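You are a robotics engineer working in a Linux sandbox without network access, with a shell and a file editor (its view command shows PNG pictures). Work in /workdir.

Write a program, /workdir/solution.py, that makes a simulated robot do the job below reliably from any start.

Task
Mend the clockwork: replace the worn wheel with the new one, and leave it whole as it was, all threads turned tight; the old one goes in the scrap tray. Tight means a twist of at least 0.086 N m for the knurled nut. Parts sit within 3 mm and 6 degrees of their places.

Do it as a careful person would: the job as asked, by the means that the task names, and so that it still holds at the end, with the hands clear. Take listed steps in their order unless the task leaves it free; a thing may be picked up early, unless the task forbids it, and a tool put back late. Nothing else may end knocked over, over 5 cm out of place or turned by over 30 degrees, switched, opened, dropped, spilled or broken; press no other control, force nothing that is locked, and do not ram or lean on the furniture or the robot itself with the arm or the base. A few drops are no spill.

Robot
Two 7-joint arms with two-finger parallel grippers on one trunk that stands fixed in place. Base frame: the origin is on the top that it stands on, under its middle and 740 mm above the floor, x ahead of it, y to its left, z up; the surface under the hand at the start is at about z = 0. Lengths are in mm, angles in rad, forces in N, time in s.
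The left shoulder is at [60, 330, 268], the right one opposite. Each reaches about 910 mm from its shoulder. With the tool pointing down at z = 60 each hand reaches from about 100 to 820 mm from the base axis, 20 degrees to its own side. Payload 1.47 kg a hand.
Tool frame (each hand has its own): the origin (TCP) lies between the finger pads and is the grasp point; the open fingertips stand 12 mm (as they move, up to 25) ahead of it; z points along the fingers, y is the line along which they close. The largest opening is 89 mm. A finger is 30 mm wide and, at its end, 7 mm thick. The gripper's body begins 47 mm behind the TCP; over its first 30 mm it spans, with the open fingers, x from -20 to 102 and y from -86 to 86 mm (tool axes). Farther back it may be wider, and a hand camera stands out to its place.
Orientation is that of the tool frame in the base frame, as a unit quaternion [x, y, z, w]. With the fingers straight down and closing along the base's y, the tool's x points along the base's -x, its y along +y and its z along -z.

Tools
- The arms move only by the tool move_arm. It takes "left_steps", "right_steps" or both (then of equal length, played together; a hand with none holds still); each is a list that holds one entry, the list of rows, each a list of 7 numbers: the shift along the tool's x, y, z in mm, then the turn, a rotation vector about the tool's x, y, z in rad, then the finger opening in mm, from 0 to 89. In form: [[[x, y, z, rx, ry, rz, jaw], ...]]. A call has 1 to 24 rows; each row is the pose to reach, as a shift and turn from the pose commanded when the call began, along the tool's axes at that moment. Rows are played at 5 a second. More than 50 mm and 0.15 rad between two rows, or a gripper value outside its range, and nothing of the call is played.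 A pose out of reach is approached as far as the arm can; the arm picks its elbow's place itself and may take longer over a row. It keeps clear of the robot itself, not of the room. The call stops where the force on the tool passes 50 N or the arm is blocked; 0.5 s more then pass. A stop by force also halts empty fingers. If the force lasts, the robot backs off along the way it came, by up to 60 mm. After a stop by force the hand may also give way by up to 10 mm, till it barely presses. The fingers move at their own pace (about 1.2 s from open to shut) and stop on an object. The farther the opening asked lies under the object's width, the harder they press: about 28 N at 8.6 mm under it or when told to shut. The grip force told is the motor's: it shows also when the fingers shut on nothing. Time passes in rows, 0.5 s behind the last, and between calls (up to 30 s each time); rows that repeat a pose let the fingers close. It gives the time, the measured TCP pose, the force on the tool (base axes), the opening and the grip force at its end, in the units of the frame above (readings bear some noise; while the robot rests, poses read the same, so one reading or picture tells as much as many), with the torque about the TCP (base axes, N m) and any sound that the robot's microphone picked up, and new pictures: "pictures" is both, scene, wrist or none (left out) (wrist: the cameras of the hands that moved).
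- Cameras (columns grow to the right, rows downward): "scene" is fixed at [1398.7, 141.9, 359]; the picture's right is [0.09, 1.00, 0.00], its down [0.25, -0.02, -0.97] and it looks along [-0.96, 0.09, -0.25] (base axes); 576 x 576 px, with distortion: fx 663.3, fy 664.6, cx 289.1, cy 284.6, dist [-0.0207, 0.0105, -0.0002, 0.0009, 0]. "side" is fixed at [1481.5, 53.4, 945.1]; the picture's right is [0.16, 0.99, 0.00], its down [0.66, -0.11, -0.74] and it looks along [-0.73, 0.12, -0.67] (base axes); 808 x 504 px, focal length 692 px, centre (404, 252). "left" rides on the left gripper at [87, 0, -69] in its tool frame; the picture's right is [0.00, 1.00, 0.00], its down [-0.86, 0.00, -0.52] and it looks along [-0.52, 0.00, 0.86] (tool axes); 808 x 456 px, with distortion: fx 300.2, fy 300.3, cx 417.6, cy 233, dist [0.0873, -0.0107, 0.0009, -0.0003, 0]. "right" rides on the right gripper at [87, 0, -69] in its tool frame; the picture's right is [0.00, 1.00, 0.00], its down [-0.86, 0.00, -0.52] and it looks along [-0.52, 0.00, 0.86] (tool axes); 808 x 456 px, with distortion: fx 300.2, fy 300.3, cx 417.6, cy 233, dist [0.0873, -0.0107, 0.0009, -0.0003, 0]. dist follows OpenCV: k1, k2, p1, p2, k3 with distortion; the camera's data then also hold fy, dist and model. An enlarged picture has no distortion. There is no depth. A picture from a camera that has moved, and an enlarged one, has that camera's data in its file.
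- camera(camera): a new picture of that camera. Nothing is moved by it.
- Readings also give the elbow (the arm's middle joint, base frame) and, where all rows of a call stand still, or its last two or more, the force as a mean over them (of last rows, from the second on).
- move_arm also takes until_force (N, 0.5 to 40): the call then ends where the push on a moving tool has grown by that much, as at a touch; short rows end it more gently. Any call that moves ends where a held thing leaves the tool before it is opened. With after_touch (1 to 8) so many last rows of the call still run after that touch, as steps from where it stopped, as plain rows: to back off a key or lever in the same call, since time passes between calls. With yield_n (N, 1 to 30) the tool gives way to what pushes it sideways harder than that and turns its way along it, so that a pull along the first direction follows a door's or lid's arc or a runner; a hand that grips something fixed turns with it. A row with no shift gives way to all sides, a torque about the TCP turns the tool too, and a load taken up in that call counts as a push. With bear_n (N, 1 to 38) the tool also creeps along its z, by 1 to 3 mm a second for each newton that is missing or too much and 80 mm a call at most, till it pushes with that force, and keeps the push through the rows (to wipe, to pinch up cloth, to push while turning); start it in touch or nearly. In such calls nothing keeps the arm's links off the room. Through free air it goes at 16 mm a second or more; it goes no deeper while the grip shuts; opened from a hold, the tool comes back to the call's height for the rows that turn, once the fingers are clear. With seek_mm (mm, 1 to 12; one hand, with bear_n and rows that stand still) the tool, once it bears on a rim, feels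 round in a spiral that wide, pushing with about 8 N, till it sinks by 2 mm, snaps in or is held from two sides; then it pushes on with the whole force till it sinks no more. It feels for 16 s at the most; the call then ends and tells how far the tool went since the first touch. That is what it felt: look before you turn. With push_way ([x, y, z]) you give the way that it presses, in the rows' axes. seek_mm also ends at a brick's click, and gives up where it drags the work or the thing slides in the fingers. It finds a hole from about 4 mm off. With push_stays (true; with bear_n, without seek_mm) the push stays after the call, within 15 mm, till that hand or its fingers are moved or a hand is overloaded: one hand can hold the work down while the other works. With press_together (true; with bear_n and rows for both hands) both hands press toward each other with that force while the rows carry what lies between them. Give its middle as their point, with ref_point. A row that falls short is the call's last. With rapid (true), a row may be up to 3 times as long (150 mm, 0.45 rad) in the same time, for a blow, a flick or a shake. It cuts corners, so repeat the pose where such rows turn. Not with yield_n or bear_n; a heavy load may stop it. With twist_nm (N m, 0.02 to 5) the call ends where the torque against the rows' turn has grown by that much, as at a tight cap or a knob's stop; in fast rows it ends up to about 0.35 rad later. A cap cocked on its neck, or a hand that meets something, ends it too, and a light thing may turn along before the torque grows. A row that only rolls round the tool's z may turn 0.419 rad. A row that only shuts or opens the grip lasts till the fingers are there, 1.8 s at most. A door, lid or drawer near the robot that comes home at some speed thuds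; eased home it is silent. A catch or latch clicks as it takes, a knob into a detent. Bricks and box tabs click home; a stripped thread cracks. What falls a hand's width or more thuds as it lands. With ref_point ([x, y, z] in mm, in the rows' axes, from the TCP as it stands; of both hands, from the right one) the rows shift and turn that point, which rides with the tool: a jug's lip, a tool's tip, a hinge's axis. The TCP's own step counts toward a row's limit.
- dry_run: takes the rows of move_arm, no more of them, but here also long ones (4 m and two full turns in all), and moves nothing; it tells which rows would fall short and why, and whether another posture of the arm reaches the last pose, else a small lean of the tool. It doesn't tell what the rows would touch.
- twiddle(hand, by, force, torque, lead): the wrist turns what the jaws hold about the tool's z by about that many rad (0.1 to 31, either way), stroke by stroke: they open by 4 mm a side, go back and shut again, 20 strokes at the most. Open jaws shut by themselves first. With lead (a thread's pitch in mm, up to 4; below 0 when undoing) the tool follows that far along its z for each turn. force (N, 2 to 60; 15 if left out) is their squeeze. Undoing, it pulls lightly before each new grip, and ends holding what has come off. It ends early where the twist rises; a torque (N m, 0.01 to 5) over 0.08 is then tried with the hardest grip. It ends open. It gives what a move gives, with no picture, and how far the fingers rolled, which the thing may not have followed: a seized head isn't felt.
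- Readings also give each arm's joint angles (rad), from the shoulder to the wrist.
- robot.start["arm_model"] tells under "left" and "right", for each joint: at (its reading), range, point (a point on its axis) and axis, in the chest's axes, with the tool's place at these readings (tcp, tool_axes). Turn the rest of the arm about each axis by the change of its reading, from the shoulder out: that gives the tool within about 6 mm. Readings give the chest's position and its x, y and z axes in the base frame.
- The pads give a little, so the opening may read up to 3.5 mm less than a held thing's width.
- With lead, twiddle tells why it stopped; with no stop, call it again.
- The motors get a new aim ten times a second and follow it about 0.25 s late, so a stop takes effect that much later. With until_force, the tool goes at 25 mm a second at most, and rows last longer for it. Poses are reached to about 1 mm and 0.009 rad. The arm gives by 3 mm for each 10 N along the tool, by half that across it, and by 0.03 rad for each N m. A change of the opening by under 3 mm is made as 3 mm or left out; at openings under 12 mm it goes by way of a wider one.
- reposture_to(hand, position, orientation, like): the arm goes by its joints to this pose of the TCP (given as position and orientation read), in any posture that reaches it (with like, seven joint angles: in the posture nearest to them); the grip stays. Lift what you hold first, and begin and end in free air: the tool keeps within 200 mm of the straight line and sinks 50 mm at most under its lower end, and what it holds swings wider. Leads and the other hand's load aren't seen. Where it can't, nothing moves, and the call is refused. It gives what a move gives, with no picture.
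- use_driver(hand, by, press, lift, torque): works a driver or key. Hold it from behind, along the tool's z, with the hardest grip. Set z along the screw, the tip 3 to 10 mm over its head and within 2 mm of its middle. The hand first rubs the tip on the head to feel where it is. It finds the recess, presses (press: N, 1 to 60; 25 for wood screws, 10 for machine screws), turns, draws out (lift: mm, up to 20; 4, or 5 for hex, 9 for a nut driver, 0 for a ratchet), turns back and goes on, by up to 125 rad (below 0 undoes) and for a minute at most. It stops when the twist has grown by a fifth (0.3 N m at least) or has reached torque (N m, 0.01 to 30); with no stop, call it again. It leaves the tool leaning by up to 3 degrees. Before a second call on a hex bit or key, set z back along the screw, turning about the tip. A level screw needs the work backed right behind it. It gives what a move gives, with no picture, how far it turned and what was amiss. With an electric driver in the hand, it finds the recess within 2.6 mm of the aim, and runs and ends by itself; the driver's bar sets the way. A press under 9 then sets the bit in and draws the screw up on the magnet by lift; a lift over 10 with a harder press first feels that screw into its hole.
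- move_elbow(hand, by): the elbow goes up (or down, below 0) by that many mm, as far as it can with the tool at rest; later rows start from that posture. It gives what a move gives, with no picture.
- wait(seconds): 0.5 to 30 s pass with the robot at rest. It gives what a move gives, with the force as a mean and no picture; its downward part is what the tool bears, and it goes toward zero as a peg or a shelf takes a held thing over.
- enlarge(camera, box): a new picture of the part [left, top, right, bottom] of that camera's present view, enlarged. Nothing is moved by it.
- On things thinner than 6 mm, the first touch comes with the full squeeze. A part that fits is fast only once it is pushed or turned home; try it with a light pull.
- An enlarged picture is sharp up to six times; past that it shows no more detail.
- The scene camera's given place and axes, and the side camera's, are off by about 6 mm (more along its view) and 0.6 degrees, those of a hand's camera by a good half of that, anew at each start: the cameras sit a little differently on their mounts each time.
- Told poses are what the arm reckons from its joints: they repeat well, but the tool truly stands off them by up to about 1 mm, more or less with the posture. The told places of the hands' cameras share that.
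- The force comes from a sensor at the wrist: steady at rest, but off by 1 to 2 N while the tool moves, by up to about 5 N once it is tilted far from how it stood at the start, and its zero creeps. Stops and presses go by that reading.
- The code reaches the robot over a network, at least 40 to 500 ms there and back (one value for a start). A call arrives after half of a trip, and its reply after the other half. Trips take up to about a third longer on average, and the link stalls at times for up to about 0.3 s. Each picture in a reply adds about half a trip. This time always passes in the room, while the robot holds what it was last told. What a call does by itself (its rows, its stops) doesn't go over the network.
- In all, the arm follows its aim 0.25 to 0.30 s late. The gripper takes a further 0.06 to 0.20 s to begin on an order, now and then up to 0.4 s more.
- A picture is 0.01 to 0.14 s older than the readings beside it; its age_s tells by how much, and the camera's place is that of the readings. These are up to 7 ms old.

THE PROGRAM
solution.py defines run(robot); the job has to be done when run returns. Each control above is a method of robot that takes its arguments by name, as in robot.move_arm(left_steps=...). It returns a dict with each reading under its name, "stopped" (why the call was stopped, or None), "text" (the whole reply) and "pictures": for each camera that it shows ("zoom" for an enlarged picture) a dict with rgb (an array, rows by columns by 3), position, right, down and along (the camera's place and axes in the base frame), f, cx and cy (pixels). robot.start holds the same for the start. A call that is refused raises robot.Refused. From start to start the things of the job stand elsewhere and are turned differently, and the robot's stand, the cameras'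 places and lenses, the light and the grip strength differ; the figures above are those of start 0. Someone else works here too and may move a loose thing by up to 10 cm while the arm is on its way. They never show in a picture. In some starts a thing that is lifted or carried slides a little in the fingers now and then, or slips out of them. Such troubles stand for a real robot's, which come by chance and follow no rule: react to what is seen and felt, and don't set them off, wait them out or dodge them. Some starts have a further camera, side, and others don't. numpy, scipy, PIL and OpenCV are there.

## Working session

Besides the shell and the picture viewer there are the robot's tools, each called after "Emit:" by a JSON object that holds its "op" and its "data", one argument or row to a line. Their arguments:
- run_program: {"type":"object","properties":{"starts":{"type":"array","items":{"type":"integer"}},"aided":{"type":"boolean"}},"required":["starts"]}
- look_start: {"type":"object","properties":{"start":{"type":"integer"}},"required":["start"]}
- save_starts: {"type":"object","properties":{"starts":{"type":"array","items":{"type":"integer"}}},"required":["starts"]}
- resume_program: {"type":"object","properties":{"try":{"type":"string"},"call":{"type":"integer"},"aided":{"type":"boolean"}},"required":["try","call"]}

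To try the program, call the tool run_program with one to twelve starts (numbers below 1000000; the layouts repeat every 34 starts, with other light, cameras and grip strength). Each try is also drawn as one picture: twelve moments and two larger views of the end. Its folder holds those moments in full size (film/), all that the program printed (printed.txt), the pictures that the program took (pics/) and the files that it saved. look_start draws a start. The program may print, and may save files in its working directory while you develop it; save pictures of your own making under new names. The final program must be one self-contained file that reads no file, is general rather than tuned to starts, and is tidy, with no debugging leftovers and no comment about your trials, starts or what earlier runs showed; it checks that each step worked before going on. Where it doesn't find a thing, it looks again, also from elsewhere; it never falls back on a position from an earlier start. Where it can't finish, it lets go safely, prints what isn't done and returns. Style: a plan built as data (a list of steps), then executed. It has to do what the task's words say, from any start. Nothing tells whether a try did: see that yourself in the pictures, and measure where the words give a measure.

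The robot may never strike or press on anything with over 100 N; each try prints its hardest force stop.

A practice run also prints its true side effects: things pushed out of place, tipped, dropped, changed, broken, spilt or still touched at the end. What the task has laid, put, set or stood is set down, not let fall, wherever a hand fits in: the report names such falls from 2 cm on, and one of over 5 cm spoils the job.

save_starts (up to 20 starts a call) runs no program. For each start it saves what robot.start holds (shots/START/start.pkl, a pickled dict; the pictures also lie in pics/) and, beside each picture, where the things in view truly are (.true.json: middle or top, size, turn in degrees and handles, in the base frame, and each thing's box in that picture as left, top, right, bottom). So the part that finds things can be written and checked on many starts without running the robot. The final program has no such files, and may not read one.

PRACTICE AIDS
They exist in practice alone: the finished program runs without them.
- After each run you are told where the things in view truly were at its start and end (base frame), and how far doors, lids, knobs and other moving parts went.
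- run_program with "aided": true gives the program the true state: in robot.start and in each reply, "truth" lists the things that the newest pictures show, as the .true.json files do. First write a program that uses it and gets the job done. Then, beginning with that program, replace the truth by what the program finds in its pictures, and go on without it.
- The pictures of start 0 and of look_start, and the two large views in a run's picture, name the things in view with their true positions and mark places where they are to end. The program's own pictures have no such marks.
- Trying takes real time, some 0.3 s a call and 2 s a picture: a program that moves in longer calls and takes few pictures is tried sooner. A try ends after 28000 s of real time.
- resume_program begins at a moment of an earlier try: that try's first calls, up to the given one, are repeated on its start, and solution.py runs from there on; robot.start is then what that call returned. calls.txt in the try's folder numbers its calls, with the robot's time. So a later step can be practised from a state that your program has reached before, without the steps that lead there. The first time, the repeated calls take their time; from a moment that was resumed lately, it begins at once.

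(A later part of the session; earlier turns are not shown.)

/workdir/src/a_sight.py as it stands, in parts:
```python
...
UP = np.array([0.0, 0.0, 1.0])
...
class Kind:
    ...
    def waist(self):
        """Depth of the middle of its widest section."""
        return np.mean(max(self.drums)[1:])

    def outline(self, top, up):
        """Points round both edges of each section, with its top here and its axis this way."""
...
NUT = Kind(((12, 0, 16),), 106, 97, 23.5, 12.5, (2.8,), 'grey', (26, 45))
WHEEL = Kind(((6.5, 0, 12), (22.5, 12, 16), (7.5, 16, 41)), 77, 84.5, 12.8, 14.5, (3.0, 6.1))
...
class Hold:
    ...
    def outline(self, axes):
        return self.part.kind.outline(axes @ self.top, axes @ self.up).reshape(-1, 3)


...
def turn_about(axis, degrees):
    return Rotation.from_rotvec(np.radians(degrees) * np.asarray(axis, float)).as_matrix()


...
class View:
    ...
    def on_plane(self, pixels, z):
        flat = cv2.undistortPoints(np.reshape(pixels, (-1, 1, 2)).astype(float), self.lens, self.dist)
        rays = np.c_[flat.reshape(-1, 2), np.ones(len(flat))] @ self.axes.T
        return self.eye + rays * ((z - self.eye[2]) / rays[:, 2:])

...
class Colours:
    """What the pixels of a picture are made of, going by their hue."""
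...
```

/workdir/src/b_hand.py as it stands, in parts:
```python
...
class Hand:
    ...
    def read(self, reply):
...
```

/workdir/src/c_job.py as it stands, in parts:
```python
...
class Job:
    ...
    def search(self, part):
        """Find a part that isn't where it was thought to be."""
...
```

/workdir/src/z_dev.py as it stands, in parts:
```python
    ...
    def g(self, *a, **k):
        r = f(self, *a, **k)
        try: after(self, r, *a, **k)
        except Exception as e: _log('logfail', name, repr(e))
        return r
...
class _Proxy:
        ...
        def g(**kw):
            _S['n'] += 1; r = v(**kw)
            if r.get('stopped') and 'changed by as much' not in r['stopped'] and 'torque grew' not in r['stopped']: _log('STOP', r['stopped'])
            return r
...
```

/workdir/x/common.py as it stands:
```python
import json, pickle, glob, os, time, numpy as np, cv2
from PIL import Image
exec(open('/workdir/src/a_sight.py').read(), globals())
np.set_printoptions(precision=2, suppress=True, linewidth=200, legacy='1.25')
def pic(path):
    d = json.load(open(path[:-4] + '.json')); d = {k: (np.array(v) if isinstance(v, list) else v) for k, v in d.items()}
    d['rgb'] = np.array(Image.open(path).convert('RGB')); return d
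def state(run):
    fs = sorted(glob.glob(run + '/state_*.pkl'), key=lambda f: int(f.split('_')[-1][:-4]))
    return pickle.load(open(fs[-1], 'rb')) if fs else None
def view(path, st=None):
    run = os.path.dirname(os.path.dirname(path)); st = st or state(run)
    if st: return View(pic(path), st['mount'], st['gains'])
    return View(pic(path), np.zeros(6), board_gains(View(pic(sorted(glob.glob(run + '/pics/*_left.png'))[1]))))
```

View /tmp/m1.png

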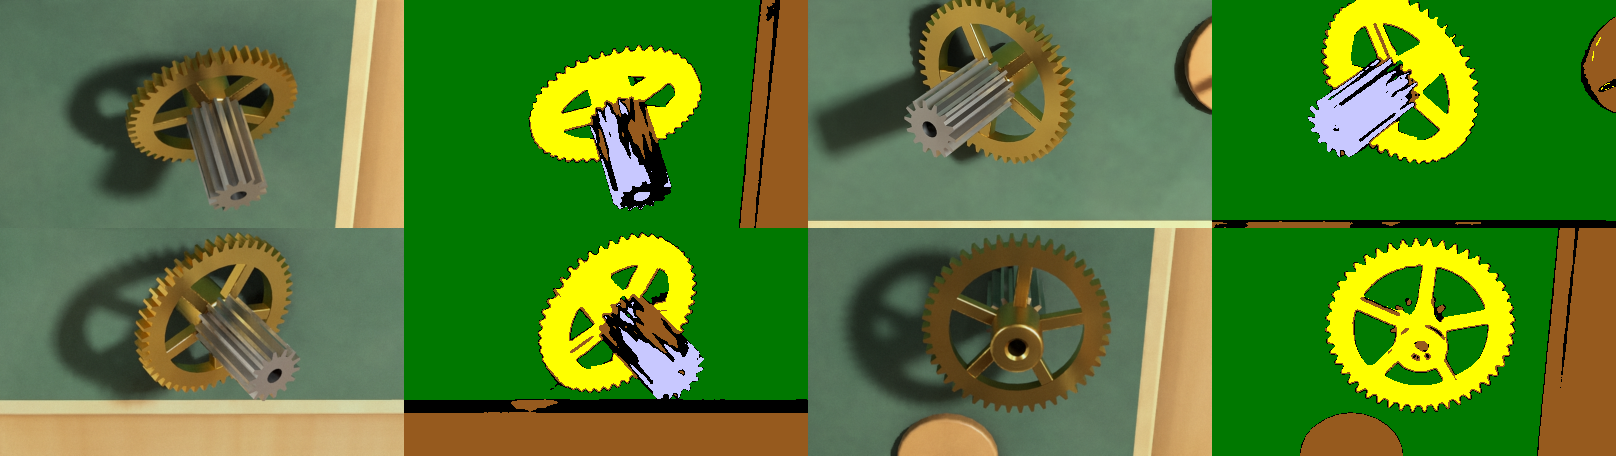

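```bash
cd /workdir && cat > x/rest.py <<'E'
from scipy.optimize import minimize

@dataclass
class Rest:
    """How a part rests: the middle of its widest section, and the way that its top faces."""
    waist: np.ndarray
    heading: float
    rise: float  # 90 when it stands upright

    @property
    def up(self):
        return turn_about(UP, self.heading) @ turn_about((0, -1, 0), self.rise)[:, 0]

    def top(self, kind):
        return self.waist + kind.waist * self.up


class Silhouette:
    """Fits a round part's outline to its colours in a picture."""
    SHRINK = 4

    def __init__(self, view, kind):
        self.view, self.kind = view, kind
        colours = Colours(cv2.resize(view.rgb, None, fx=1 / self.SHRINK, fy=1 / self.SHRINK, interpolation=cv2.INTER_AREA))
        bare = colours.green | colours.wood | colours.crimson
        brass = 1.0 * colours.brass - bare - 0.3 * colours.grey
        steel = 1.0 * colours.grey - 0.3 * bare - 0.5 * colours.brass
        own = colours.grey if kind is NUT else colours.brass
        self.evidence = np.dstack([brass, steel, -1.0 * own]).astype(np.float32)

    def draw(self, rest):
        """Where brass and steel should show, and the fringe where the part's colour should not."""
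        kind, top = self.kind, rest.top(self.kind)
        sections = kind.outline(top, rest.up)
        layers = np.zeros(self.evidence.shape, np.uint8)

        def paint(points, colour, layers=layers):
            pixels = (self.view.pixels(points.reshape(-1, 3)) + 0.5) / self.SHRINK - 0.5
            cv2.fillConvexPoly(layers, cv2.convexHull((16 * pixels).astype(np.int32)), colour, cv2.LINE_AA, 4)

        middles = sections.mean(2, keepdims=True)
        spokes = (sections - middles) / np.linalg.norm(sections - middles, axis=-1, keepdims=True)
        for section, spoke in zip(sections, spokes):
            paint(section + 4 * spoke, (0, 0, 255))
        order = np.arange(len(sections))[::1 if (self.view.eye - top) @ rest.up < 0 else -1]
        for index in order:
            colour = (0, 255, 0) if index == len(sections) - 1 else (255, 0, 0)
            if index == 1:
                behind = layers * np.uint8([1, 1, 0])
                paint(sections[1], colour)
                hole = np.zeros(layers.shape[:2], np.uint8)
                paint((sections[1] - RIM * spokes[1]).mean(0), 255, hole)
                layers[hole > 127] = behind[hole > 127]
            else:
                paint(sections[index], colour)
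        return layers.astype(np.float32) / 255

RIM = 5.3
def fit_rest(view, kind, near, level):
    s = Silhouette(view, kind)
    def lying(heading, rise, at=near):
        rest = Rest(at, heading, rise)
        rest.waist = at - (kind.outline(rest.top(kind), rest.up)[..., 2].min() - level) * UP
        return rest
    guesses = []
    for rise, count in ((90, 1), (-90, 1), (25, 12), (-50, 12)) if kind is not NUT else ((90, 1), (0, 12)):
        for heading in np.arange(count) * 30.0:
            rest = lying(heading, rise)
            layers = s.draw(rest)
            x, y, w, h = cv2.boundingRect((layers.sum(-1) > 0).astype(np.uint8))
            pad = 30
            match = cv2.matchTemplate(np.pad(s.evidence, ((pad, pad), (pad, pad), (0, 0))), layers[y:y + h, x:x + w], cv2.TM_CCORR)
            _, score, _, corner = cv2.minMaxLoc(match)
            pixel = view.pixels(rest.waist) + s.SHRINK * (np.array(corner) - pad - (x, y))
            guesses.append((score, np.r_[view.on_plane(pixel, rest.waist[2])[0], heading, rise]))
    guesses.sort(key=lambda g: -g[0])
    fits = []
    for _, x in guesses[:4]:
        f = lambda x: -(s.draw(Rest(x[:3], x[3], x[4])) * s.evidence).sum()
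        r = minimize(f, x, method='Nelder-Mead', options=dict(initial_simplex=x + np.vstack([np.zeros(5), np.diag([2, 2, 3, 12, 10])]), xatol=0.2, fatol=1, maxfev=250))
        fits.append((r.fun, r.x, r.nfev))
    return s, sorted(fits, key=lambda f: f[0])
E
cat > x/t9.py <<'E'
exec(open('/workdir/x/common.py').read()); exec(open('/workdir/x/rest.py').read())
P = [('runs/018_start109/pics/224_zoom.png', (475,127)), ('runs/018_start109/pics/233_zoom.png', (465,101)), ('runs/020_start200/pics/033_zoom.png', (534,89)), ('runs/020_start206/pics/034_zoom.png', (442,154)), ('runs/018_start109/pics/213_zoom.png', (458,103)), ('runs/020_start200/pics/024_zoom.png', (494,115))]
out = []
for p, near in P:
    v = view(p); t = time.process_time()
    s, fits = fit_rest(v, WHEEL, np.array([*near, 30.]), 12)
    print(p, 'cpu %.2f' % (time.process_time() - t))
    for f, x, n in fits[:4]:
        r = Rest(x[:3], x[3], x[4]); L = s.draw(r)
        print('   %.0f' % f, x, n, 'low %.1f' % WHEEL.outline(r.top(WHEEL), r.up)[..., 2].min(), 'q %.2f' % (-f / L[..., :2].sum()))
    x = fits[0][1]; L = s.draw(Rest(x[:3], x[3], x[4]))
    rgb = cv2.resize(v.rgb, None, fx=.5, fy=.5, interpolation=cv2.INTER_AREA)
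    L = cv2.resize(L, rgb.shape[1::-1])
    out.append(np.hstack([rgb, 0.6 * rgb + 110 * L]))
Image.fromarray(np.clip(np.vstack([np.hstack(out[i:i+2]) for i in range(0, len(out), 2)]), 0, 255).astype(np.uint8)).save('/tmp/m1.png')
E
OMP_NUM_THREADS=1 python3 x/t9.py
```

```text
runs/018_start109/pics/224_zoom.png cpu 0.57
   -2072 [475.16 120.54  32.75  69.38 -52.28] 250 low 17.5 q 0.58
   -2051 [474.4  119.62  30.04  69.51 -53.28] 135 low 15.0 q 0.59
   -2036 [473.89 119.18  28.64  69.65 -53.74] 114 low 13.5 q 0.59
   -1711 [476.17 122.19  32.67  60.11   5.79] 110 low 10.1 q 0.50
runs/018_start109/pics/233_zoom.png cpu 0.52
   -2102 [465.06  94.35  31.64  68.9  -53.28] 133 low 16.6 q 0.59
   -2090 [464.75  93.95  30.43  68.67 -53.51] 120 low 15.3 q 0.59
   -2064 [464.37  93.35  29.08  68.06 -54.29] 115 low 13.9 q 0.59
   -1746 [465.91  96.16  31.55  59.98   6.75] 165 low 9.0 q 0.51
runs/020_start200/pics/033_zoom.png cpu 0.51
   -3081 [532.33  92.87  32.95 328.74 -52.73] 181 low 17.7 q 0.76
   -3058 [533.22  93.58  35.52 -29.8  -51.15] 116 low 19.8 q 0.74
   -3057 [531.32  91.94  29.9  327.65 -53.72] 103 low 14.8 q 0.77
   -2422 [535.06  92.93  34.47   1.42  23.74] 110 low 13.1 q 0.65
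runs/020_start206/pics/034_zoom.png cpu 0.50
   -2371 [443.8  150.66  30.3  109.15 -53.36] 122 low 15.2 q 0.62
   -2361 [443.6  150.28  29.6  109.18 -53.54] 104 low 14.5 q 0.62
   -2333 [443.19 149.86  28.27 109.35 -53.82] 160 low 13.2 q 0.62
   -1967 [445.05 154.15  34.88  81.98  18.03] 110 low 12.9 q 0.54
runs/018_start109/pics/213_zoom.png cpu 0.62
   -2283 [459.62 101.91  39.28   9.84  94.59] 115 low 11.8 q 0.55
   -1381 [458.73 101.06  34.61 228.34 -49.19] 210 low 18.5 q 0.35
   -1365 [458.38 100.33  32.42 224.47 -50.  ] 155 low 16.5 q 0.35
   -1251 [ 457.62  100.07   32.36   48.28 -112.01] 167 low 16.9 q 0.37
runs/020_start200/pics/024_zoom.png cpu 0.57
   -2384 [497.42 114.02  39.07  10.69  93.78] 103 low 11.6 q 0.57
   -1355 [496.34 112.98  34.02 226.04 -65.5 ] 133 low 18.6 q 0.39
   -1354 [496.37 113.08  34.01 224.72 -62.57] 161 low 18.6 q 0.38
   -1289 [496.28 112.5   34.76  16.67 -98.48] 158 low 20.0 q 0.32
```

View /tmp/m1.png

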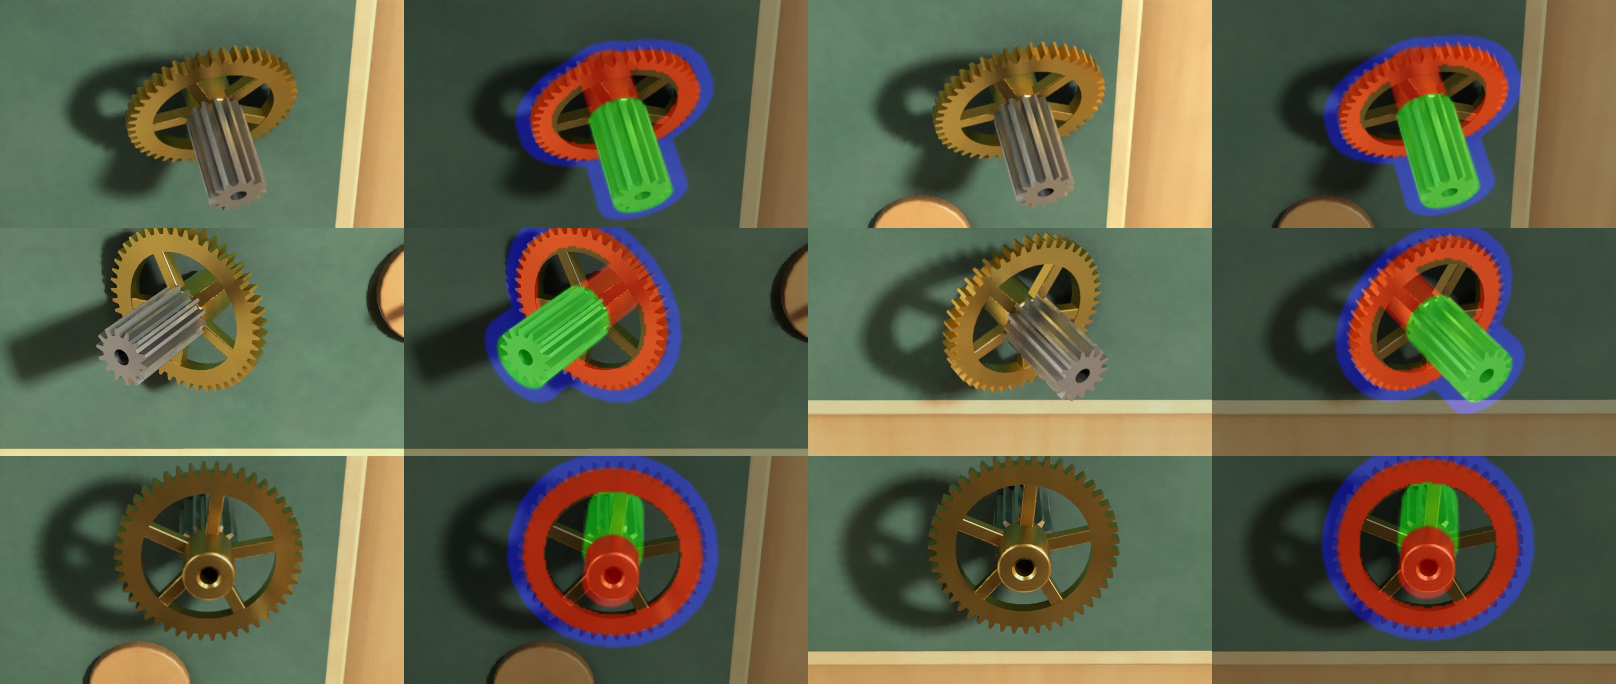

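```bash
cd /workdir && cat > x/stats.py <<'E'
import re, sys, glob, collections, numpy as np
S = collections.defaultdict(list)
for d in sorted(sum([glob.glob('runs/%s*' % p) for p in sys.argv[1:]], [])):
    L = open(d + '/log.txt').read().replace('array', '').split('\n')
    for i, l in enumerate(L):
        if ' rings ' in l:
            sc = float(l.split()[-1])
            for m in L[i + 1:i + 6]:
                w = m.split()
                if len(w) > 4 and w[2] in ('onpin', 'hold', 'shift', 'pinpoint'):
                    S['ring', w[2], w[4] if w[4] == 'nut' else w[3]].append(sc); break
        w = l.split()
        if len(w) > 4 and w[2] == 'shift' and 'inf' not in l:
            v = [float(x) for x in re.findall(r'-?\d+\.\d*', l.split('[')[1])]
            S['shiftx', w[4] if w[4] == 'nut' else w[3]].append(v[0]); S['shifty', w[4] if w[4] == 'nut' else w[3]].append(v[1])
        if len(w) > 4 and w[2] == 'ENTERED':
            n = 0
            for m in L[:i][::-1]:
                if ' clock ' in m: break
                n += ' shift ' in m
            S['tries', w[4] if w[4] == 'nut' else w[3]].append(n)
            if w[4] == 'nut': S['nut z',].append(float(re.findall(r'-?\d+\.\d*', l.split('[')[1])[2]))
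        if len(w) > 4 and w[2] == 'jaw' and ' roll False' in L[i - 1]:
            tz = lambda s: float(re.search(r'Tz (\S+)', s)[1])
            S['twist',].append(round(tz(L[i - 1]) - tz(l), 2))
for k in sorted(S):
    v = np.array(S[k])
    print(k, len(v), 'min %.2f med %.2f max %.2f sd %.2f' % (v.min(), np.median(v), v.max(), v.std()), v.tolist() if k[0] in ('tries', 'twist', 'nut z') else np.sort(v)[:4])
E
python3 x/stats.py 020; grep -E "shift|hold" runs/020_start204/log.txt | sed 's/  */ /g' | sed -n 8,12p
```

```text
('nut z',) 13 min 122.90 med 123.70 max 124.00 sd 0.36 [123.9, 123.8, 123.6, 122.9, 124.0, 123.1, 123.5, 123.1, 123.1, 123.8, 123.7, 123.9, 123.7]
('ring', 'hold', 'escape') 12 min 0.75 med 0.77 max 0.80 sd 0.02 [0.75 0.75 0.75 0.76]
('ring', 'hold', 'new') 22 min 0.42 med 0.45 max 0.77 sd 0.15 [0.42 0.43 0.44 0.44]
('ring', 'hold', 'nut') 46 min 0.89 med 0.94 max 0.96 sd 0.02 [0.89 0.9  0.91 0.91]
('ring', 'hold', 'worn') 6 min 0.42 med 0.45 max 0.45 sd 0.01 [0.42 0.44 0.44 0.45]
('ring', 'onpin', 'escape') 15 min 0.58 med 0.61 max 0.63 sd 0.01 [0.58 0.59 0.6  0.6 ]
('ring', 'onpin', 'new') 36 min 0.49 med 0.52 max 0.55 sd 0.02 [0.49 0.49 0.49 0.49]
('ring', 'onpin', 'nut') 34 min 0.87 med 0.89 max 0.91 sd 0.01 [0.87 0.87 0.87 0.88]
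('ring', 'onpin', 'worn') 7 min 0.39 med 0.43 max 0.45 sd 0.02 [0.39 0.41 0.43 0.43]
('ring', 'pinpoint', 'escape') 4 min 0.60 med 0.64 max 0.66 sd 0.03 [0.6  0.61 0.66 0.66]
('ring', 'pinpoint', 'new') 32 min 0.09 med 0.68 max 0.74 sd 0.16 [0.09 0.15 0.32 0.32]
('ring', 'pinpoint', 'nut') 8 min 0.91 med 0.92 max 0.94 sd 0.01 [0.91 0.91 0.92 0.92]
('ring', 'shift', 'escape') 5 min 0.73 med 0.74 max 0.75 sd 0.01 [0.73 0.74 0.74 0.75]
('ring', 'shift', 'new') 28 min 0.71 med 0.77 max 0.79 sd 0.01 [0.71 0.75 0.76 0.76]
('ring', 'shift', 'nut') 15 min 0.90 med 0.92 max 0.92 sd 0.01 [0.9  0.9  0.91 0.91]
('shiftx', 'bridge') 2 min -0.39 med -0.38 max -0.37 sd 0.01 [-0.39 -0.37]
('shiftx', 'escape') 5 min -1.00 med 0.06 max 0.16 sd 0.48 [-1.   -0.68  0.06  0.15]
('shiftx', 'new') 28 min -0.76 med -0.09 max 2.32 sd 0.54 [-0.76 -0.57 -0.55 -0.51]
('shiftx', 'nut') 15 min -0.44 med 0.05 max 0.61 sd 0.30 [-0.44 -0.42 -0.36 -0.31]
('shifty', 'bridge') 2 min -0.28 med -0.07 max 0.14 sd 0.21 [-0.28  0.14]
('shifty', 'escape') 5 min -0.26 med -0.05 max 0.28 sd 0.20 [-0.26 -0.26 -0.05  0.02]
('shifty', 'new') 28 min -0.41 med -0.04 max 0.44 sd 0.24 [-0.41 -0.34 -0.29 -0.27]
('shifty', 'nut') 15 min -0.50 med -0.04 max 0.49 sd 0.25 [-0.5  -0.36 -0.26 -0.2 ]
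('tries', 'bridge') 2 min 1.00 med 1.00 max 1.00 sd 0.00 [1, 1]
('tries', 'escape') 5 min 1.00 med 1.00 max 1.00 sd 0.00 [1, 1, 1, 1, 1]
('tries', 'new') 21 min 1.00 med 1.00 max 3.00 sd 0.55 [1, 1, 1, 1, 1, 1, 1, 2, 3, 1, 1, 1, 1, 1, 1, 1, 2, 2, 1, 2, 1]
('tries', 'nut') 13 min 1.00 med 1.00 max 2.00 sd 0.36 [1, 2, 1, 1, 2, 1, 1, 1, 1, 1, 1, 1, 1]
('twist',) 15 min 0.04 med 0.13 max 0.21 sd 0.04 [0.15, 0.18, 0.1, 0.18, 0.2, 0.13, 0.14, 0.21, 0.09, 0.11, 0.12, 0.13, 0.04, 0.12, 0.18]
 207 416.4 hold new wheel [ 0.11 -0.02 14.5 ] tilt [-0.21 -0.09]
 213 425.9 shift new wheel [ 2.32 -0.09 0. ]
 230 453.5 hold new wheel [-0.08 0.05 14.3 ] tilt [-0.11 -0.04]
 236 460.9 shift new wheel [-0.4 -0.23 0. ]
 260 491.0 hold new wheel [ 0.28 -0.28 14.1 ] tilt [0. 0.]
```

```bash
cd /workdir && ls && cat mk.sh && wc -l src/* && cat src/a_sight.py
```

```text
dsv.py
ex1.py
ex2.py
ex3.py
head.py
lg.sh
lib.py
mk.sh
mont.py
pics
pr.sh
runs
shots
solution.py
src
src_v1
start0
summ.py
t.py
t1.py
t2.py
t3.py
t4.py
t5.py
t6.py
t7.py
t8.py
v
vis0.py
x
#!/bin/bash
cd /workdir
if [ "$1" = final ]; then cat src/a_sight.py src/b_hand.py src/c_job.py > solution.py; else cat src/a_sight.py src/b_hand.py src/c_job.py src/z_dev.py > solution.py; fi
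python3 -c "import solution" && rm -f log.txt; wc -l solution.py
  433 src/a_sight.py
  132 src/b_hand.py
  487 src/c_job.py
   82 src/z_dev.py
 1134 total
"""Mend the clockwork: swap its worn wheel for the new one, with the left hand.

Lengths are in mm and angles in degrees. Places on the work are given in the
clockwork's frame: u runs along its bridge, v across it and away from the free
side of the board, z up from the table.
"""
from dataclasses import dataclass

import cv2
import numpy as np
from scipy.optimize import least_squares
from scipy.spatial.transform import Rotation

UP = np.array([0.0, 0.0, 1.0])

# The things on the table: half sizes and heights.
BOARD, BOARD_RIM, BOARD_TOP = np.array([220.0, 130.0]), 5.0, 12.0
BOARD_GREEN = np.array([76.0, 100.0, 80.0])
PLINTH = np.array([115.0, 50.0])
PLATE, PLATE_CORNER, PLATE_TOP = np.array([106.0, 40.0]), 12.0, 36.0
TRAY, TRAY_RIM, TRAY_FLOOR = np.array([55.0, 50.0]), 34.0, 4.0
JEWELS, JEWEL_TOP = np.array([-45.0, -15.0, 15.0, 45.0]), 90.5
PITCH = 0.8


@dataclass(frozen=True)
class Kind:
    """The make of a part. It is handled by the middle of its top."""
    drums: tuple  # its round sections: radius, and the depths of both faces under the top
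    seat: float  # height of its top in the clockwork
    entry: float  # height of the tip of the pin that it goes over
    width: float  # between the pads
    depth: float  # of its top beyond the TCP, when held
    rings: tuple = ()  # radii of the round edges on its top
    colour: str = 'brass'
    room: tuple = (30, 42)  # half the space that it and the fingers need
    turns: tuple = (0,)  # the ways that it may be set aside

    @property
    def height(self):
        return self.drums[-1][-1]

    @property
    def radius(self):
        return max(self.drums)[0]

    @property
    def waist(self):
        """Depth of the middle of its widest section."""
        return np.mean(max(self.drums)[1:])

    def outline(self, top, up):
        """Points round both edges of each section, with its top here and its axis this way."""
        across = np.linalg.svd(up[None])[2][1:]
        angles = np.radians(np.arange(0, 360, 15))
        circle = np.c_[np.cos(angles), np.sin(angles)] @ across
        return np.array([[top - depth * up + radius * circle for depth in depths]
                         for radius, *depths in self.drums])


NUT = Kind(((12, 0, 16),), 106, 97, 23.5, 12.5, (2.8,), 'grey', (26, 45))
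WHEEL = Kind(((6.5, 0, 12), (22.5, 12, 16), (7.5, 16, 41)), 77, 84.5, 12.8, 14.5, (3.0, 6.1))
ESCAPE = Kind(((6.5, 0, 12), (18.5, 12, 16), (7.5, 16, 48)), 84, 84.5, 12.8, 14.5, (3.0, 6.1))
BRIDGE = Kind(((10, 0, 11),), 90, 97, 20, 18, room=(114, 42), turns=(0, -90))


@dataclass
class Pin:
    """A part's place in the clockwork, as (u, v). Both are measured anew when it is taken off."""
    seen: tuple  # where its top shows from above
    held: tuple = None  # where its top shows between the fingers


@dataclass
class Part:
    name: str
    kind: Kind
    pin: Pin
    state: str = 'seated'  # or 'held', 'loose', 'dropped', 'scrapped'
    top: np.ndarray = None  # where it last stood when loose
    yaw: float = 0.0


@dataclass
class Hold:
    """A part between the fingers: its top and its axis in the tool's frame, and the opening."""
    part: Part
    top: np.ndarray
    up: np.ndarray
    width: float

    def outline(self, axes):
        return self.part.kind.outline(axes @ self.top, axes @ self.up).reshape(-1, 3)


# ---------------------------------------------------------------- geometry

def turn_about(axis, degrees):
    return Rotation.from_rotvec(np.radians(degrees) * np.asarray(axis, float)).as_matrix()


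def pointing_down(yaw):
    """The tool's axes with the fingers down and the camera's side towards yaw."""
    return turn_about(UP, yaw) @ np.diag([1.0, -1.0, -1.0])


def bearing(vector):
    return np.degrees(np.arctan2(vector[1], vector[0]))


def wrap(angle, period=360.0):
    return (angle + period / 2) % period - period / 2


def level_with(point, z):
    return np.array([point[0], point[1], z])


def apart(a, b):
    """The distance of two points, seen from above."""
    return float(np.hypot(a[0] - b[0], a[1] - b[1]))


class Frame:
    """A level frame on the table, its u axis along yaw."""

    def __init__(self, origin, yaw=0.0):
        self.origin, self.yaw, self.axes = level_with(origin, 0.0), yaw, turn_about(UP, yaw)

    def at(self, u, v, z):
        return self.origin + np.stack(np.broadcast_arrays(u, v, z), -1) @ self.axes.T

    def of(self, points):
        return (points - self.origin) @ self.axes

    def beyond(self, points, half):
        """How far points lie outside a rectangle about the origin; below 0 inside."""
        return (np.abs(self.of(points)[..., :2]) - half).max(-1)


# ------------------------------------------------------------------- sight

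class View:
    """A picture with its camera, corrected for the camera's mount and colour cast."""

    def __init__(self, picture, mount=np.zeros(6), gains=np.ones(3)):
        self.picture = picture
        self.rgb = (picture['rgb'] * gains).astype(np.float32)
        self.lens = np.array([[picture['f'], 0, picture['cx']],
                              [0, picture.get('fy', picture['f']), picture['cy']], [0, 0, 1.0]])
        self.dist = np.array(picture.get('dist', np.zeros(5)), float)
        self.remount(mount)

    def remount(self, mount):
        told = np.column_stack([self.picture[axis] for axis in ('right', 'down', 'along')])
        self.eye = self.picture['position'] + told @ mount[:3]
        self.axes = told @ Rotation.from_rotvec(mount[3:]).as_matrix()
        return self

    def pixels(self, points):
        local = (points - self.eye) @ self.axes
        x, y = np.moveaxis(local[..., :2] / np.maximum(local[..., 2:], 1e-3), -1, 0)
        x, y = np.clip(x, -1.6, 1.6), np.clip(y, -1.2, 1.2)
        k1, k2, p1, p2, k3 = self.dist
        rr = x * x + y * y
        gain = 1 + rr * (k1 + rr * (k2 + rr * k3))
        bent = np.stack([x * gain + 2 * p1 * x * y + p2 * (rr + 2 * x * x),
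                         y * gain + 2 * p2 * x * y + p1 * (rr + 2 * y * y)], -1)
        return bent * np.diag(self.lens)[:2] + self.lens[:2, 2]

    def on_plane(self, pixels, z):
        flat = cv2.undistortPoints(np.reshape(pixels, (-1, 1, 2)).astype(float), self.lens, self.dist)
        rays = np.c_[flat.reshape(-1, 2), np.ones(len(flat))] @ self.axes.T
        return self.eye + rays * ((z - self.eye[2]) / rays[:, 2:])

    def sample(self, points):
        where = self.pixels(points).astype(np.float32)
        return Colours(cv2.remap(self.rgb, where[..., 0], where[..., 1], cv2.INTER_LINEAR))


@dataclass
class Sighting:
    top: np.ndarray
    yaw: float
    eye: np.ndarray

    @property
    def slant(self):
        """The step along the line of sight that rises by a millimetre."""
        return (self.eye - self.top) / (self.eye[2] - self.top[2])


class Colours:
    """What the pixels of a picture are made of, going by their hue."""

    def __init__(self, rgb):
        self.rgb = rgb
        red, green, blue = np.moveaxis(cv2.GaussianBlur(rgb, (0, 0), 0.8), -1, 0)
        total = red + green + blue + 20
        self.seen = rgb.sum(-1) > 0
        self.light = (red + green + blue) / 3
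        self.yellowness = (red + green - 2 * blue) / total
        self.redness = (red - green) / total
        self.purpleness = (red + blue - 2 * green) / total
        self.green = (self.redness < -0.025) & (self.purpleness < -0.075)
        self.crimson = self.purpleness > 0.13
        self.brass = (self.yellowness > 0.43) & (self.purpleness < 0.03)
        self.wood = (np.abs(self.yellowness - 0.32) < 0.11) & (np.abs(self.redness - 0.08) < 0.07)
        self.grey = self.seen & (np.abs(self.yellowness) < 0.13) & (np.abs(self.purpleness) < 0.06)


class Chart:
    """A picture redrawn from above, as if all that it shows lay at the height z."""

    def __init__(self, view, frame, z, half, res):
        self.frame, self.res = frame, res
        u, v = np.meshgrid(*[np.arange(-int(h / res), int(h / res) + 1) * res for h in half])
        self.points = frame.at(u, v, float(z))
        self.colours = view.sample(self.points)

    def grid(self, radius):
        steps = np.arange(-int(radius / self.res) - 1, int(radius / self.res) + 2) * self.res
        return np.meshgrid(steps, steps)

    def match(self, values, kernel):
        return cv2.filter2D(values.astype(np.float32), -1, kernel.astype(np.float32),
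                            borderType=cv2.BORDER_CONSTANT)

    def peak(self, score):
        row, column = np.unravel_index(score.argmax(), score.shape)
        near = np.s_[max(row - 3, 0):row + 4, max(column - 3, 0):column + 4]
        weight = np.maximum(score[near] - score.max() + 0.15 * abs(score.max()), 0) + 1e-9
        return (self.points[near] * weight[..., None]).sum((0, 1)) / weight.sum(), float(score.max())

    def find_box(self, evidence, half, band, turns):
        """The rectangle with most evidence just inside its outline and least just outside."""
        u, v = self.grid(np.hypot(*(half + band)))
        grid, found = np.dstack([u, v, 0 * u]), []
        for turn in turns:
            beyond = Frame((0, 0), turn).beyond(grid, half)
            kernel = -np.sign(beyond) * (np.abs(beyond) < band)
            centre, score = self.peak(self.match(evidence, kernel / np.abs(kernel).sum()))
            found.append((Frame(centre, self.frame.yaw + turn), score))
        return max(found, key=lambda box: box[1])


def green_points(view):
    """Points of the table's reach, at the board's height, that are seen as green."""
    chart = Chart(view, Frame((550, 150)), BOARD_TOP, (500, 550), 2.0)
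    green = cv2.morphologyEx(chart.colours.green.astype(np.uint8), cv2.MORPH_OPEN, np.ones((5, 5)))
    return chart.points[green > 0]


def find_board(view):
    points = green_points(view)
    if len(points) < 5000:
        return None
    centre, size, turn = cv2.minAreaRect(points[:, :2].astype(np.float32))
    if size[0] < size[1]:
        size, turn = size[::-1], turn + 90
    fits = np.abs(np.array(size) / 2 - (BOARD - BOARD_RIM)).max() < 12
    return Frame(centre, turn) if fits else None


def board_gains(view):
    """The colour gains that give the board its known green."""
    gains = BOARD_GREEN / np.median(view.sample(green_points(view)[::20, None]).rgb[:, 0], axis=0)
    return gains / gains.mean()


def find_plate(view, board):
    """The clockwork's frame, roughly, from its brass plate anywhere on the board."""
    chart = Chart(view, board, PLATE_TOP, BOARD + 80, 2.0)
    evidence = chart.colours.brass * 1.0 - chart.colours.grey
    plate, score = chart.find_box(evidence, PLATE, 5, np.arange(-45, 45, 1.5))
    if score < 0.25:
        return None
    return plate if plate.of(board.origin)[1] < 0 else Frame(plate.origin, plate.yaw + 180)


def plate_outline():
    """Points along the plate's rounded outline, and the way out at each."""
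    straight = PLATE - PLATE_CORNER
    corners = straight * [[1, 1], [-1, 1], [-1, -1], [1, -1]]
    cores, turns = [], []
    for side, corner in enumerate(corners):
        count = 90 if side % 2 == 0 else 55
        cores += [corner] * 18 + list(np.linspace(corner, corners[(side + 1) % 4], count))
        turns += list(90 * side + np.linspace(0, 90, 18)) + [90 * side + 90] * count
    normal = np.c_[np.cos(np.radians(turns)), np.sin(np.radians(turns))]
    return cores + PLATE_CORNER * normal, normal


def fit_plate(view, clock):
    """The clockwork's frame, exactly, from the plate's edges near where they should be."""
    outline, normal = plate_outline()
    offsets = np.arange(-9, 9.01, 0.2)
    for reach in (6.0, 2.0):
        probes = outline[:, None] + offsets[:, None] * normal[:, None]
        colours = view.sample(clock.at(probes[..., 0], probes[..., 1], PLATE_TOP))
        warmth = colours.rgb[..., 0] - colours.rgb[..., 2]
        found = []
        for index, (line, yellow) in enumerate(zip(warmth, colours.yellowness)):
            edge = (yellow[:-24] > 0.38) & (np.abs(yellow[24:]) < 0.15) & colours.seen[index, 24:]
            edge &= np.abs(offsets[12:-12]) < reach
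            if edge.any():
                at = int(np.median(np.flatnonzero(edge)))
                part = line[at:at + 25]
                brass = np.clip((part - part[-4:].mean()) / max(part[:4].mean() - part[-4:].mean(), 1), 0, 1)
                found.append((index, offsets[at] + 0.2 * (brass.sum() - 0.5)))
        if len(found) < 40:
            return None
        index, offset = np.array(found).T
        at, way = outline[index.astype(int)], normal[index.astype(int)]
        model = np.c_[way, (at[:, 0] * way[:, 1] - at[:, 1] * way[:, 0]) / 100]
        fit = least_squares(lambda x: model @ x - offset, np.zeros(3), loss='cauchy', f_scale=0.4)
        clock = Frame(clock.at(fit.x[0], fit.x[1], 0.0), clock.yaw + np.degrees(fit.x[2] / 100))
    agreeing = model[np.abs(fit.fun) < 0.7]
    return clock if np.linalg.eigvalsh(agreeing.T @ agreeing).min() > 6 else None


def find_tray(view, near, reach):
    chart = Chart(view, Frame(near), TRAY_RIM, (reach + 80, reach + 80), 2.5)
    colours = chart.colours
    tray, score = chart.find_box(colours.crimson * 1.0 - (colours.green | colours.wood), TRAY, 16, range(0, 180, 5))
    return tray if score > 0.35 else None


def find_jewels(view, near, yaw, reach):
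    """The pixels of the bridge's jewels and their places along it; an inner one may be hidden."""
    crimson = Colours(view.rgb).crimson.astype(np.uint8)
    dots = []
    for contour in cv2.findContours(crimson, cv2.RETR_EXTERNAL, cv2.CHAIN_APPROX_NONE)[0]:
        hull = cv2.convexHull(contour)
        centre, radius = cv2.minEnclosingCircle(view.on_plane(hull, near[2])[:, :2].astype(np.float32))
        moments = cv2.moments(hull)
        if 1.2 < radius < 5.5 and moments['m00'] >= 1 and apart(centre, near) < reach + JEWELS[-1]:
            dots.append((moments['m10'] / moments['m00'], moments['m01'] / moments['m00']))
    if len(dots) < 3:
        return None
    points = view.on_plane(np.array(dots), near[2])
    for first in points:
        for last in points:
            if abs(apart(first, last) - np.ptp(JEWELS)) < 12 and abs(wrap(bearing(last - first) - yaw)) <= 90:
                gaps = np.linalg.norm(np.linspace(first, last, 4)[:, None] - points, axis=2)
                shown = gaps.min(1) < 2.5
                if shown.sum() >= 3:
                    return np.array(dots)[gaps.argmin(1)][shown], JEWELS[shown]
    return None


def find_rings(view, near, radii, reach):
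    """The centre of concentric level edges of these radii, and how well they show (up to 1)."""
    chart = Chart(view, Frame(near), near[2], (reach + max(radii) + 1,) * 2, 0.2)
    shade = cv2.GaussianBlur(np.log(chart.colours.rgb + 25), (0, 0), 1.0)
    along_v, along_u = np.gradient(shade, axis=(0, 1))
    slope = along_u + 1j * along_v
    edges = (slope ** 2).sum(-1) / ((np.abs(slope) ** 2).sum(-1) + 0.06 ** 2)
    u, v = chart.grid(max(radii) + 0.6)
    rings = [np.exp(-0.5 * ((np.hypot(u, v) - radius) / chart.res) ** 2) for radius in radii]
    kernel = np.mean([ring / ring.sum() for ring in rings], axis=0) * np.exp(2j * np.arctan2(v, u))
    return chart.peak(chart.match(edges.real, kernel.real) + chart.match(edges.imag, kernel.imag))


def fit_mount(sightings, clock):
    """The camera's true seat on the hand, from the jewels as seen in several views."""
    def misfit(x):
        bridge = Frame(x[6:8], x[8])
        gaps = [view.remount(x[:6]).on_plane(pixels, JEWEL_TOP) - bridge.at(along, 0.0, JEWEL_TOP)
                for view, pixels, along in sightings]
        return np.r_[np.vstack(gaps).ravel(), x[:3] / 30, x[3:6] / 0.05]

    fit = least_squares(misfit, np.r_[np.zeros(6), clock.origin[:2], clock.yaw], x_scale='jac')
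    return (fit.x[:6], Frame(fit.x[6:8], fit.x[8])) if np.abs(fit.fun).max() < 1.0 else None


class Ground:
    """The table about the clockwork, as one wide picture shows it."""

    def __init__(self, view, board, clock):
        self.view, self.board, self.clock = view, board, clock
        area = Frame(clock.at(-110, -95, 0), clock.yaw), (420, 180)
        self.low = Chart(view, area[0], BOARD_TOP / 2, area[1], 2.0)
        self.high = Chart(view, area[0], TRAY_RIM, area[1], 2.0)
        low, high = self.low.colours, self.high.colours
        edge = board.beyond(self.low.points, BOARD)
        table = (edge > 4) & low.wood
        table &= low.light > 0.45 * np.median(low.light[table])
        bare = (table | (edge < -BOARD_RIM) & low.green) & ~high.brass & ~high.crimson
        self.cluttered = cv2.morphologyEx((~bare).astype(np.uint8), cv2.MORPH_OPEN, np.ones((2, 2)))
        self.cluttered[clock.beyond(self.low.points, PLINTH) < 2] = 1

    def level(self, point):
        return BOARD_TOP if self.board.beyond(point, BOARD) < 0 else 0.0

    def clutter_about(self, half, turn):
        """For each place, how much clutter lies in a rectangle about it."""
        u, v = self.low.grid(np.hypot(*half))
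        box = Frame((0, 0), turn).beyond(np.dstack([u, v, 0 * u]), half) < 0
        return box.sum() - self.low.match(1 - self.cluttered, box)

    def free_spot(self, kind, near, shoulder):
        """The nearest place, and a yaw, with room for the part and for the hand."""
        points, spots = self.low.points, []
        u, v, _ = np.moveaxis(self.clock.of(points), -1, 0)
        reach = np.linalg.norm(points[..., :2] - shoulder[:2], axis=-1)
        handy = (v < -100) | (v < -10) & (u < -220)
        handy &= (reach > 280) & (reach < 660) & (np.linalg.norm(points, axis=-1) > 240)
        for turn in kind.turns:
            free = points[handy & (self.clutter_about(np.array(kind.room), turn) < 0.5)]
            spots += [(spot, self.clock.yaw + turn) for spot in free]
        return min(spots, key=lambda spot: apart(spot[0], near), default=None)

    def likely_places(self, kind):
        """The tops of whatever looks like a part of this kind, the likeliest first."""
        if kind is BRIDGE:
            near = level_with(self.board.origin, kind.height + BOARD_TOP / 2)
            jewels = find_jewels(self.view, near, self.clock.yaw, 500)
            return [] if jewels is None else [self.view.on_plane(jewels[0][[0, -1]], near[2]).mean(0)]
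        chart = Chart(self.view, self.low.frame, kind.height - kind.waist + BOARD_TOP / 2, (420, 180), 1.0)
        radius = np.hypot(*chart.grid(kind.radius + 8))
        rim = (radius < kind.radius - 1) & (radius > kind.radius - 6)
        around = (radius > kind.radius + 3) & (radius < kind.radius + 8)
        score = chart.match(getattr(chart.colours, kind.colour), rim / rim.sum() - around / around.sum())
        score[(self.clock.beyond(chart.points, PLINTH) < 5) | (self.clock.of(chart.points)[..., 1] > 55)] = 0
        places = []
        while len(places) < 4:
            place, best = chart.peak(score)
            if best < 0.3:
                break
            places.append(level_with(place, self.level(place) + kind.height))
            score[np.linalg.norm(chart.points - place, axis=-1) < 1.5 * kind.radius] = 0
        return places
```

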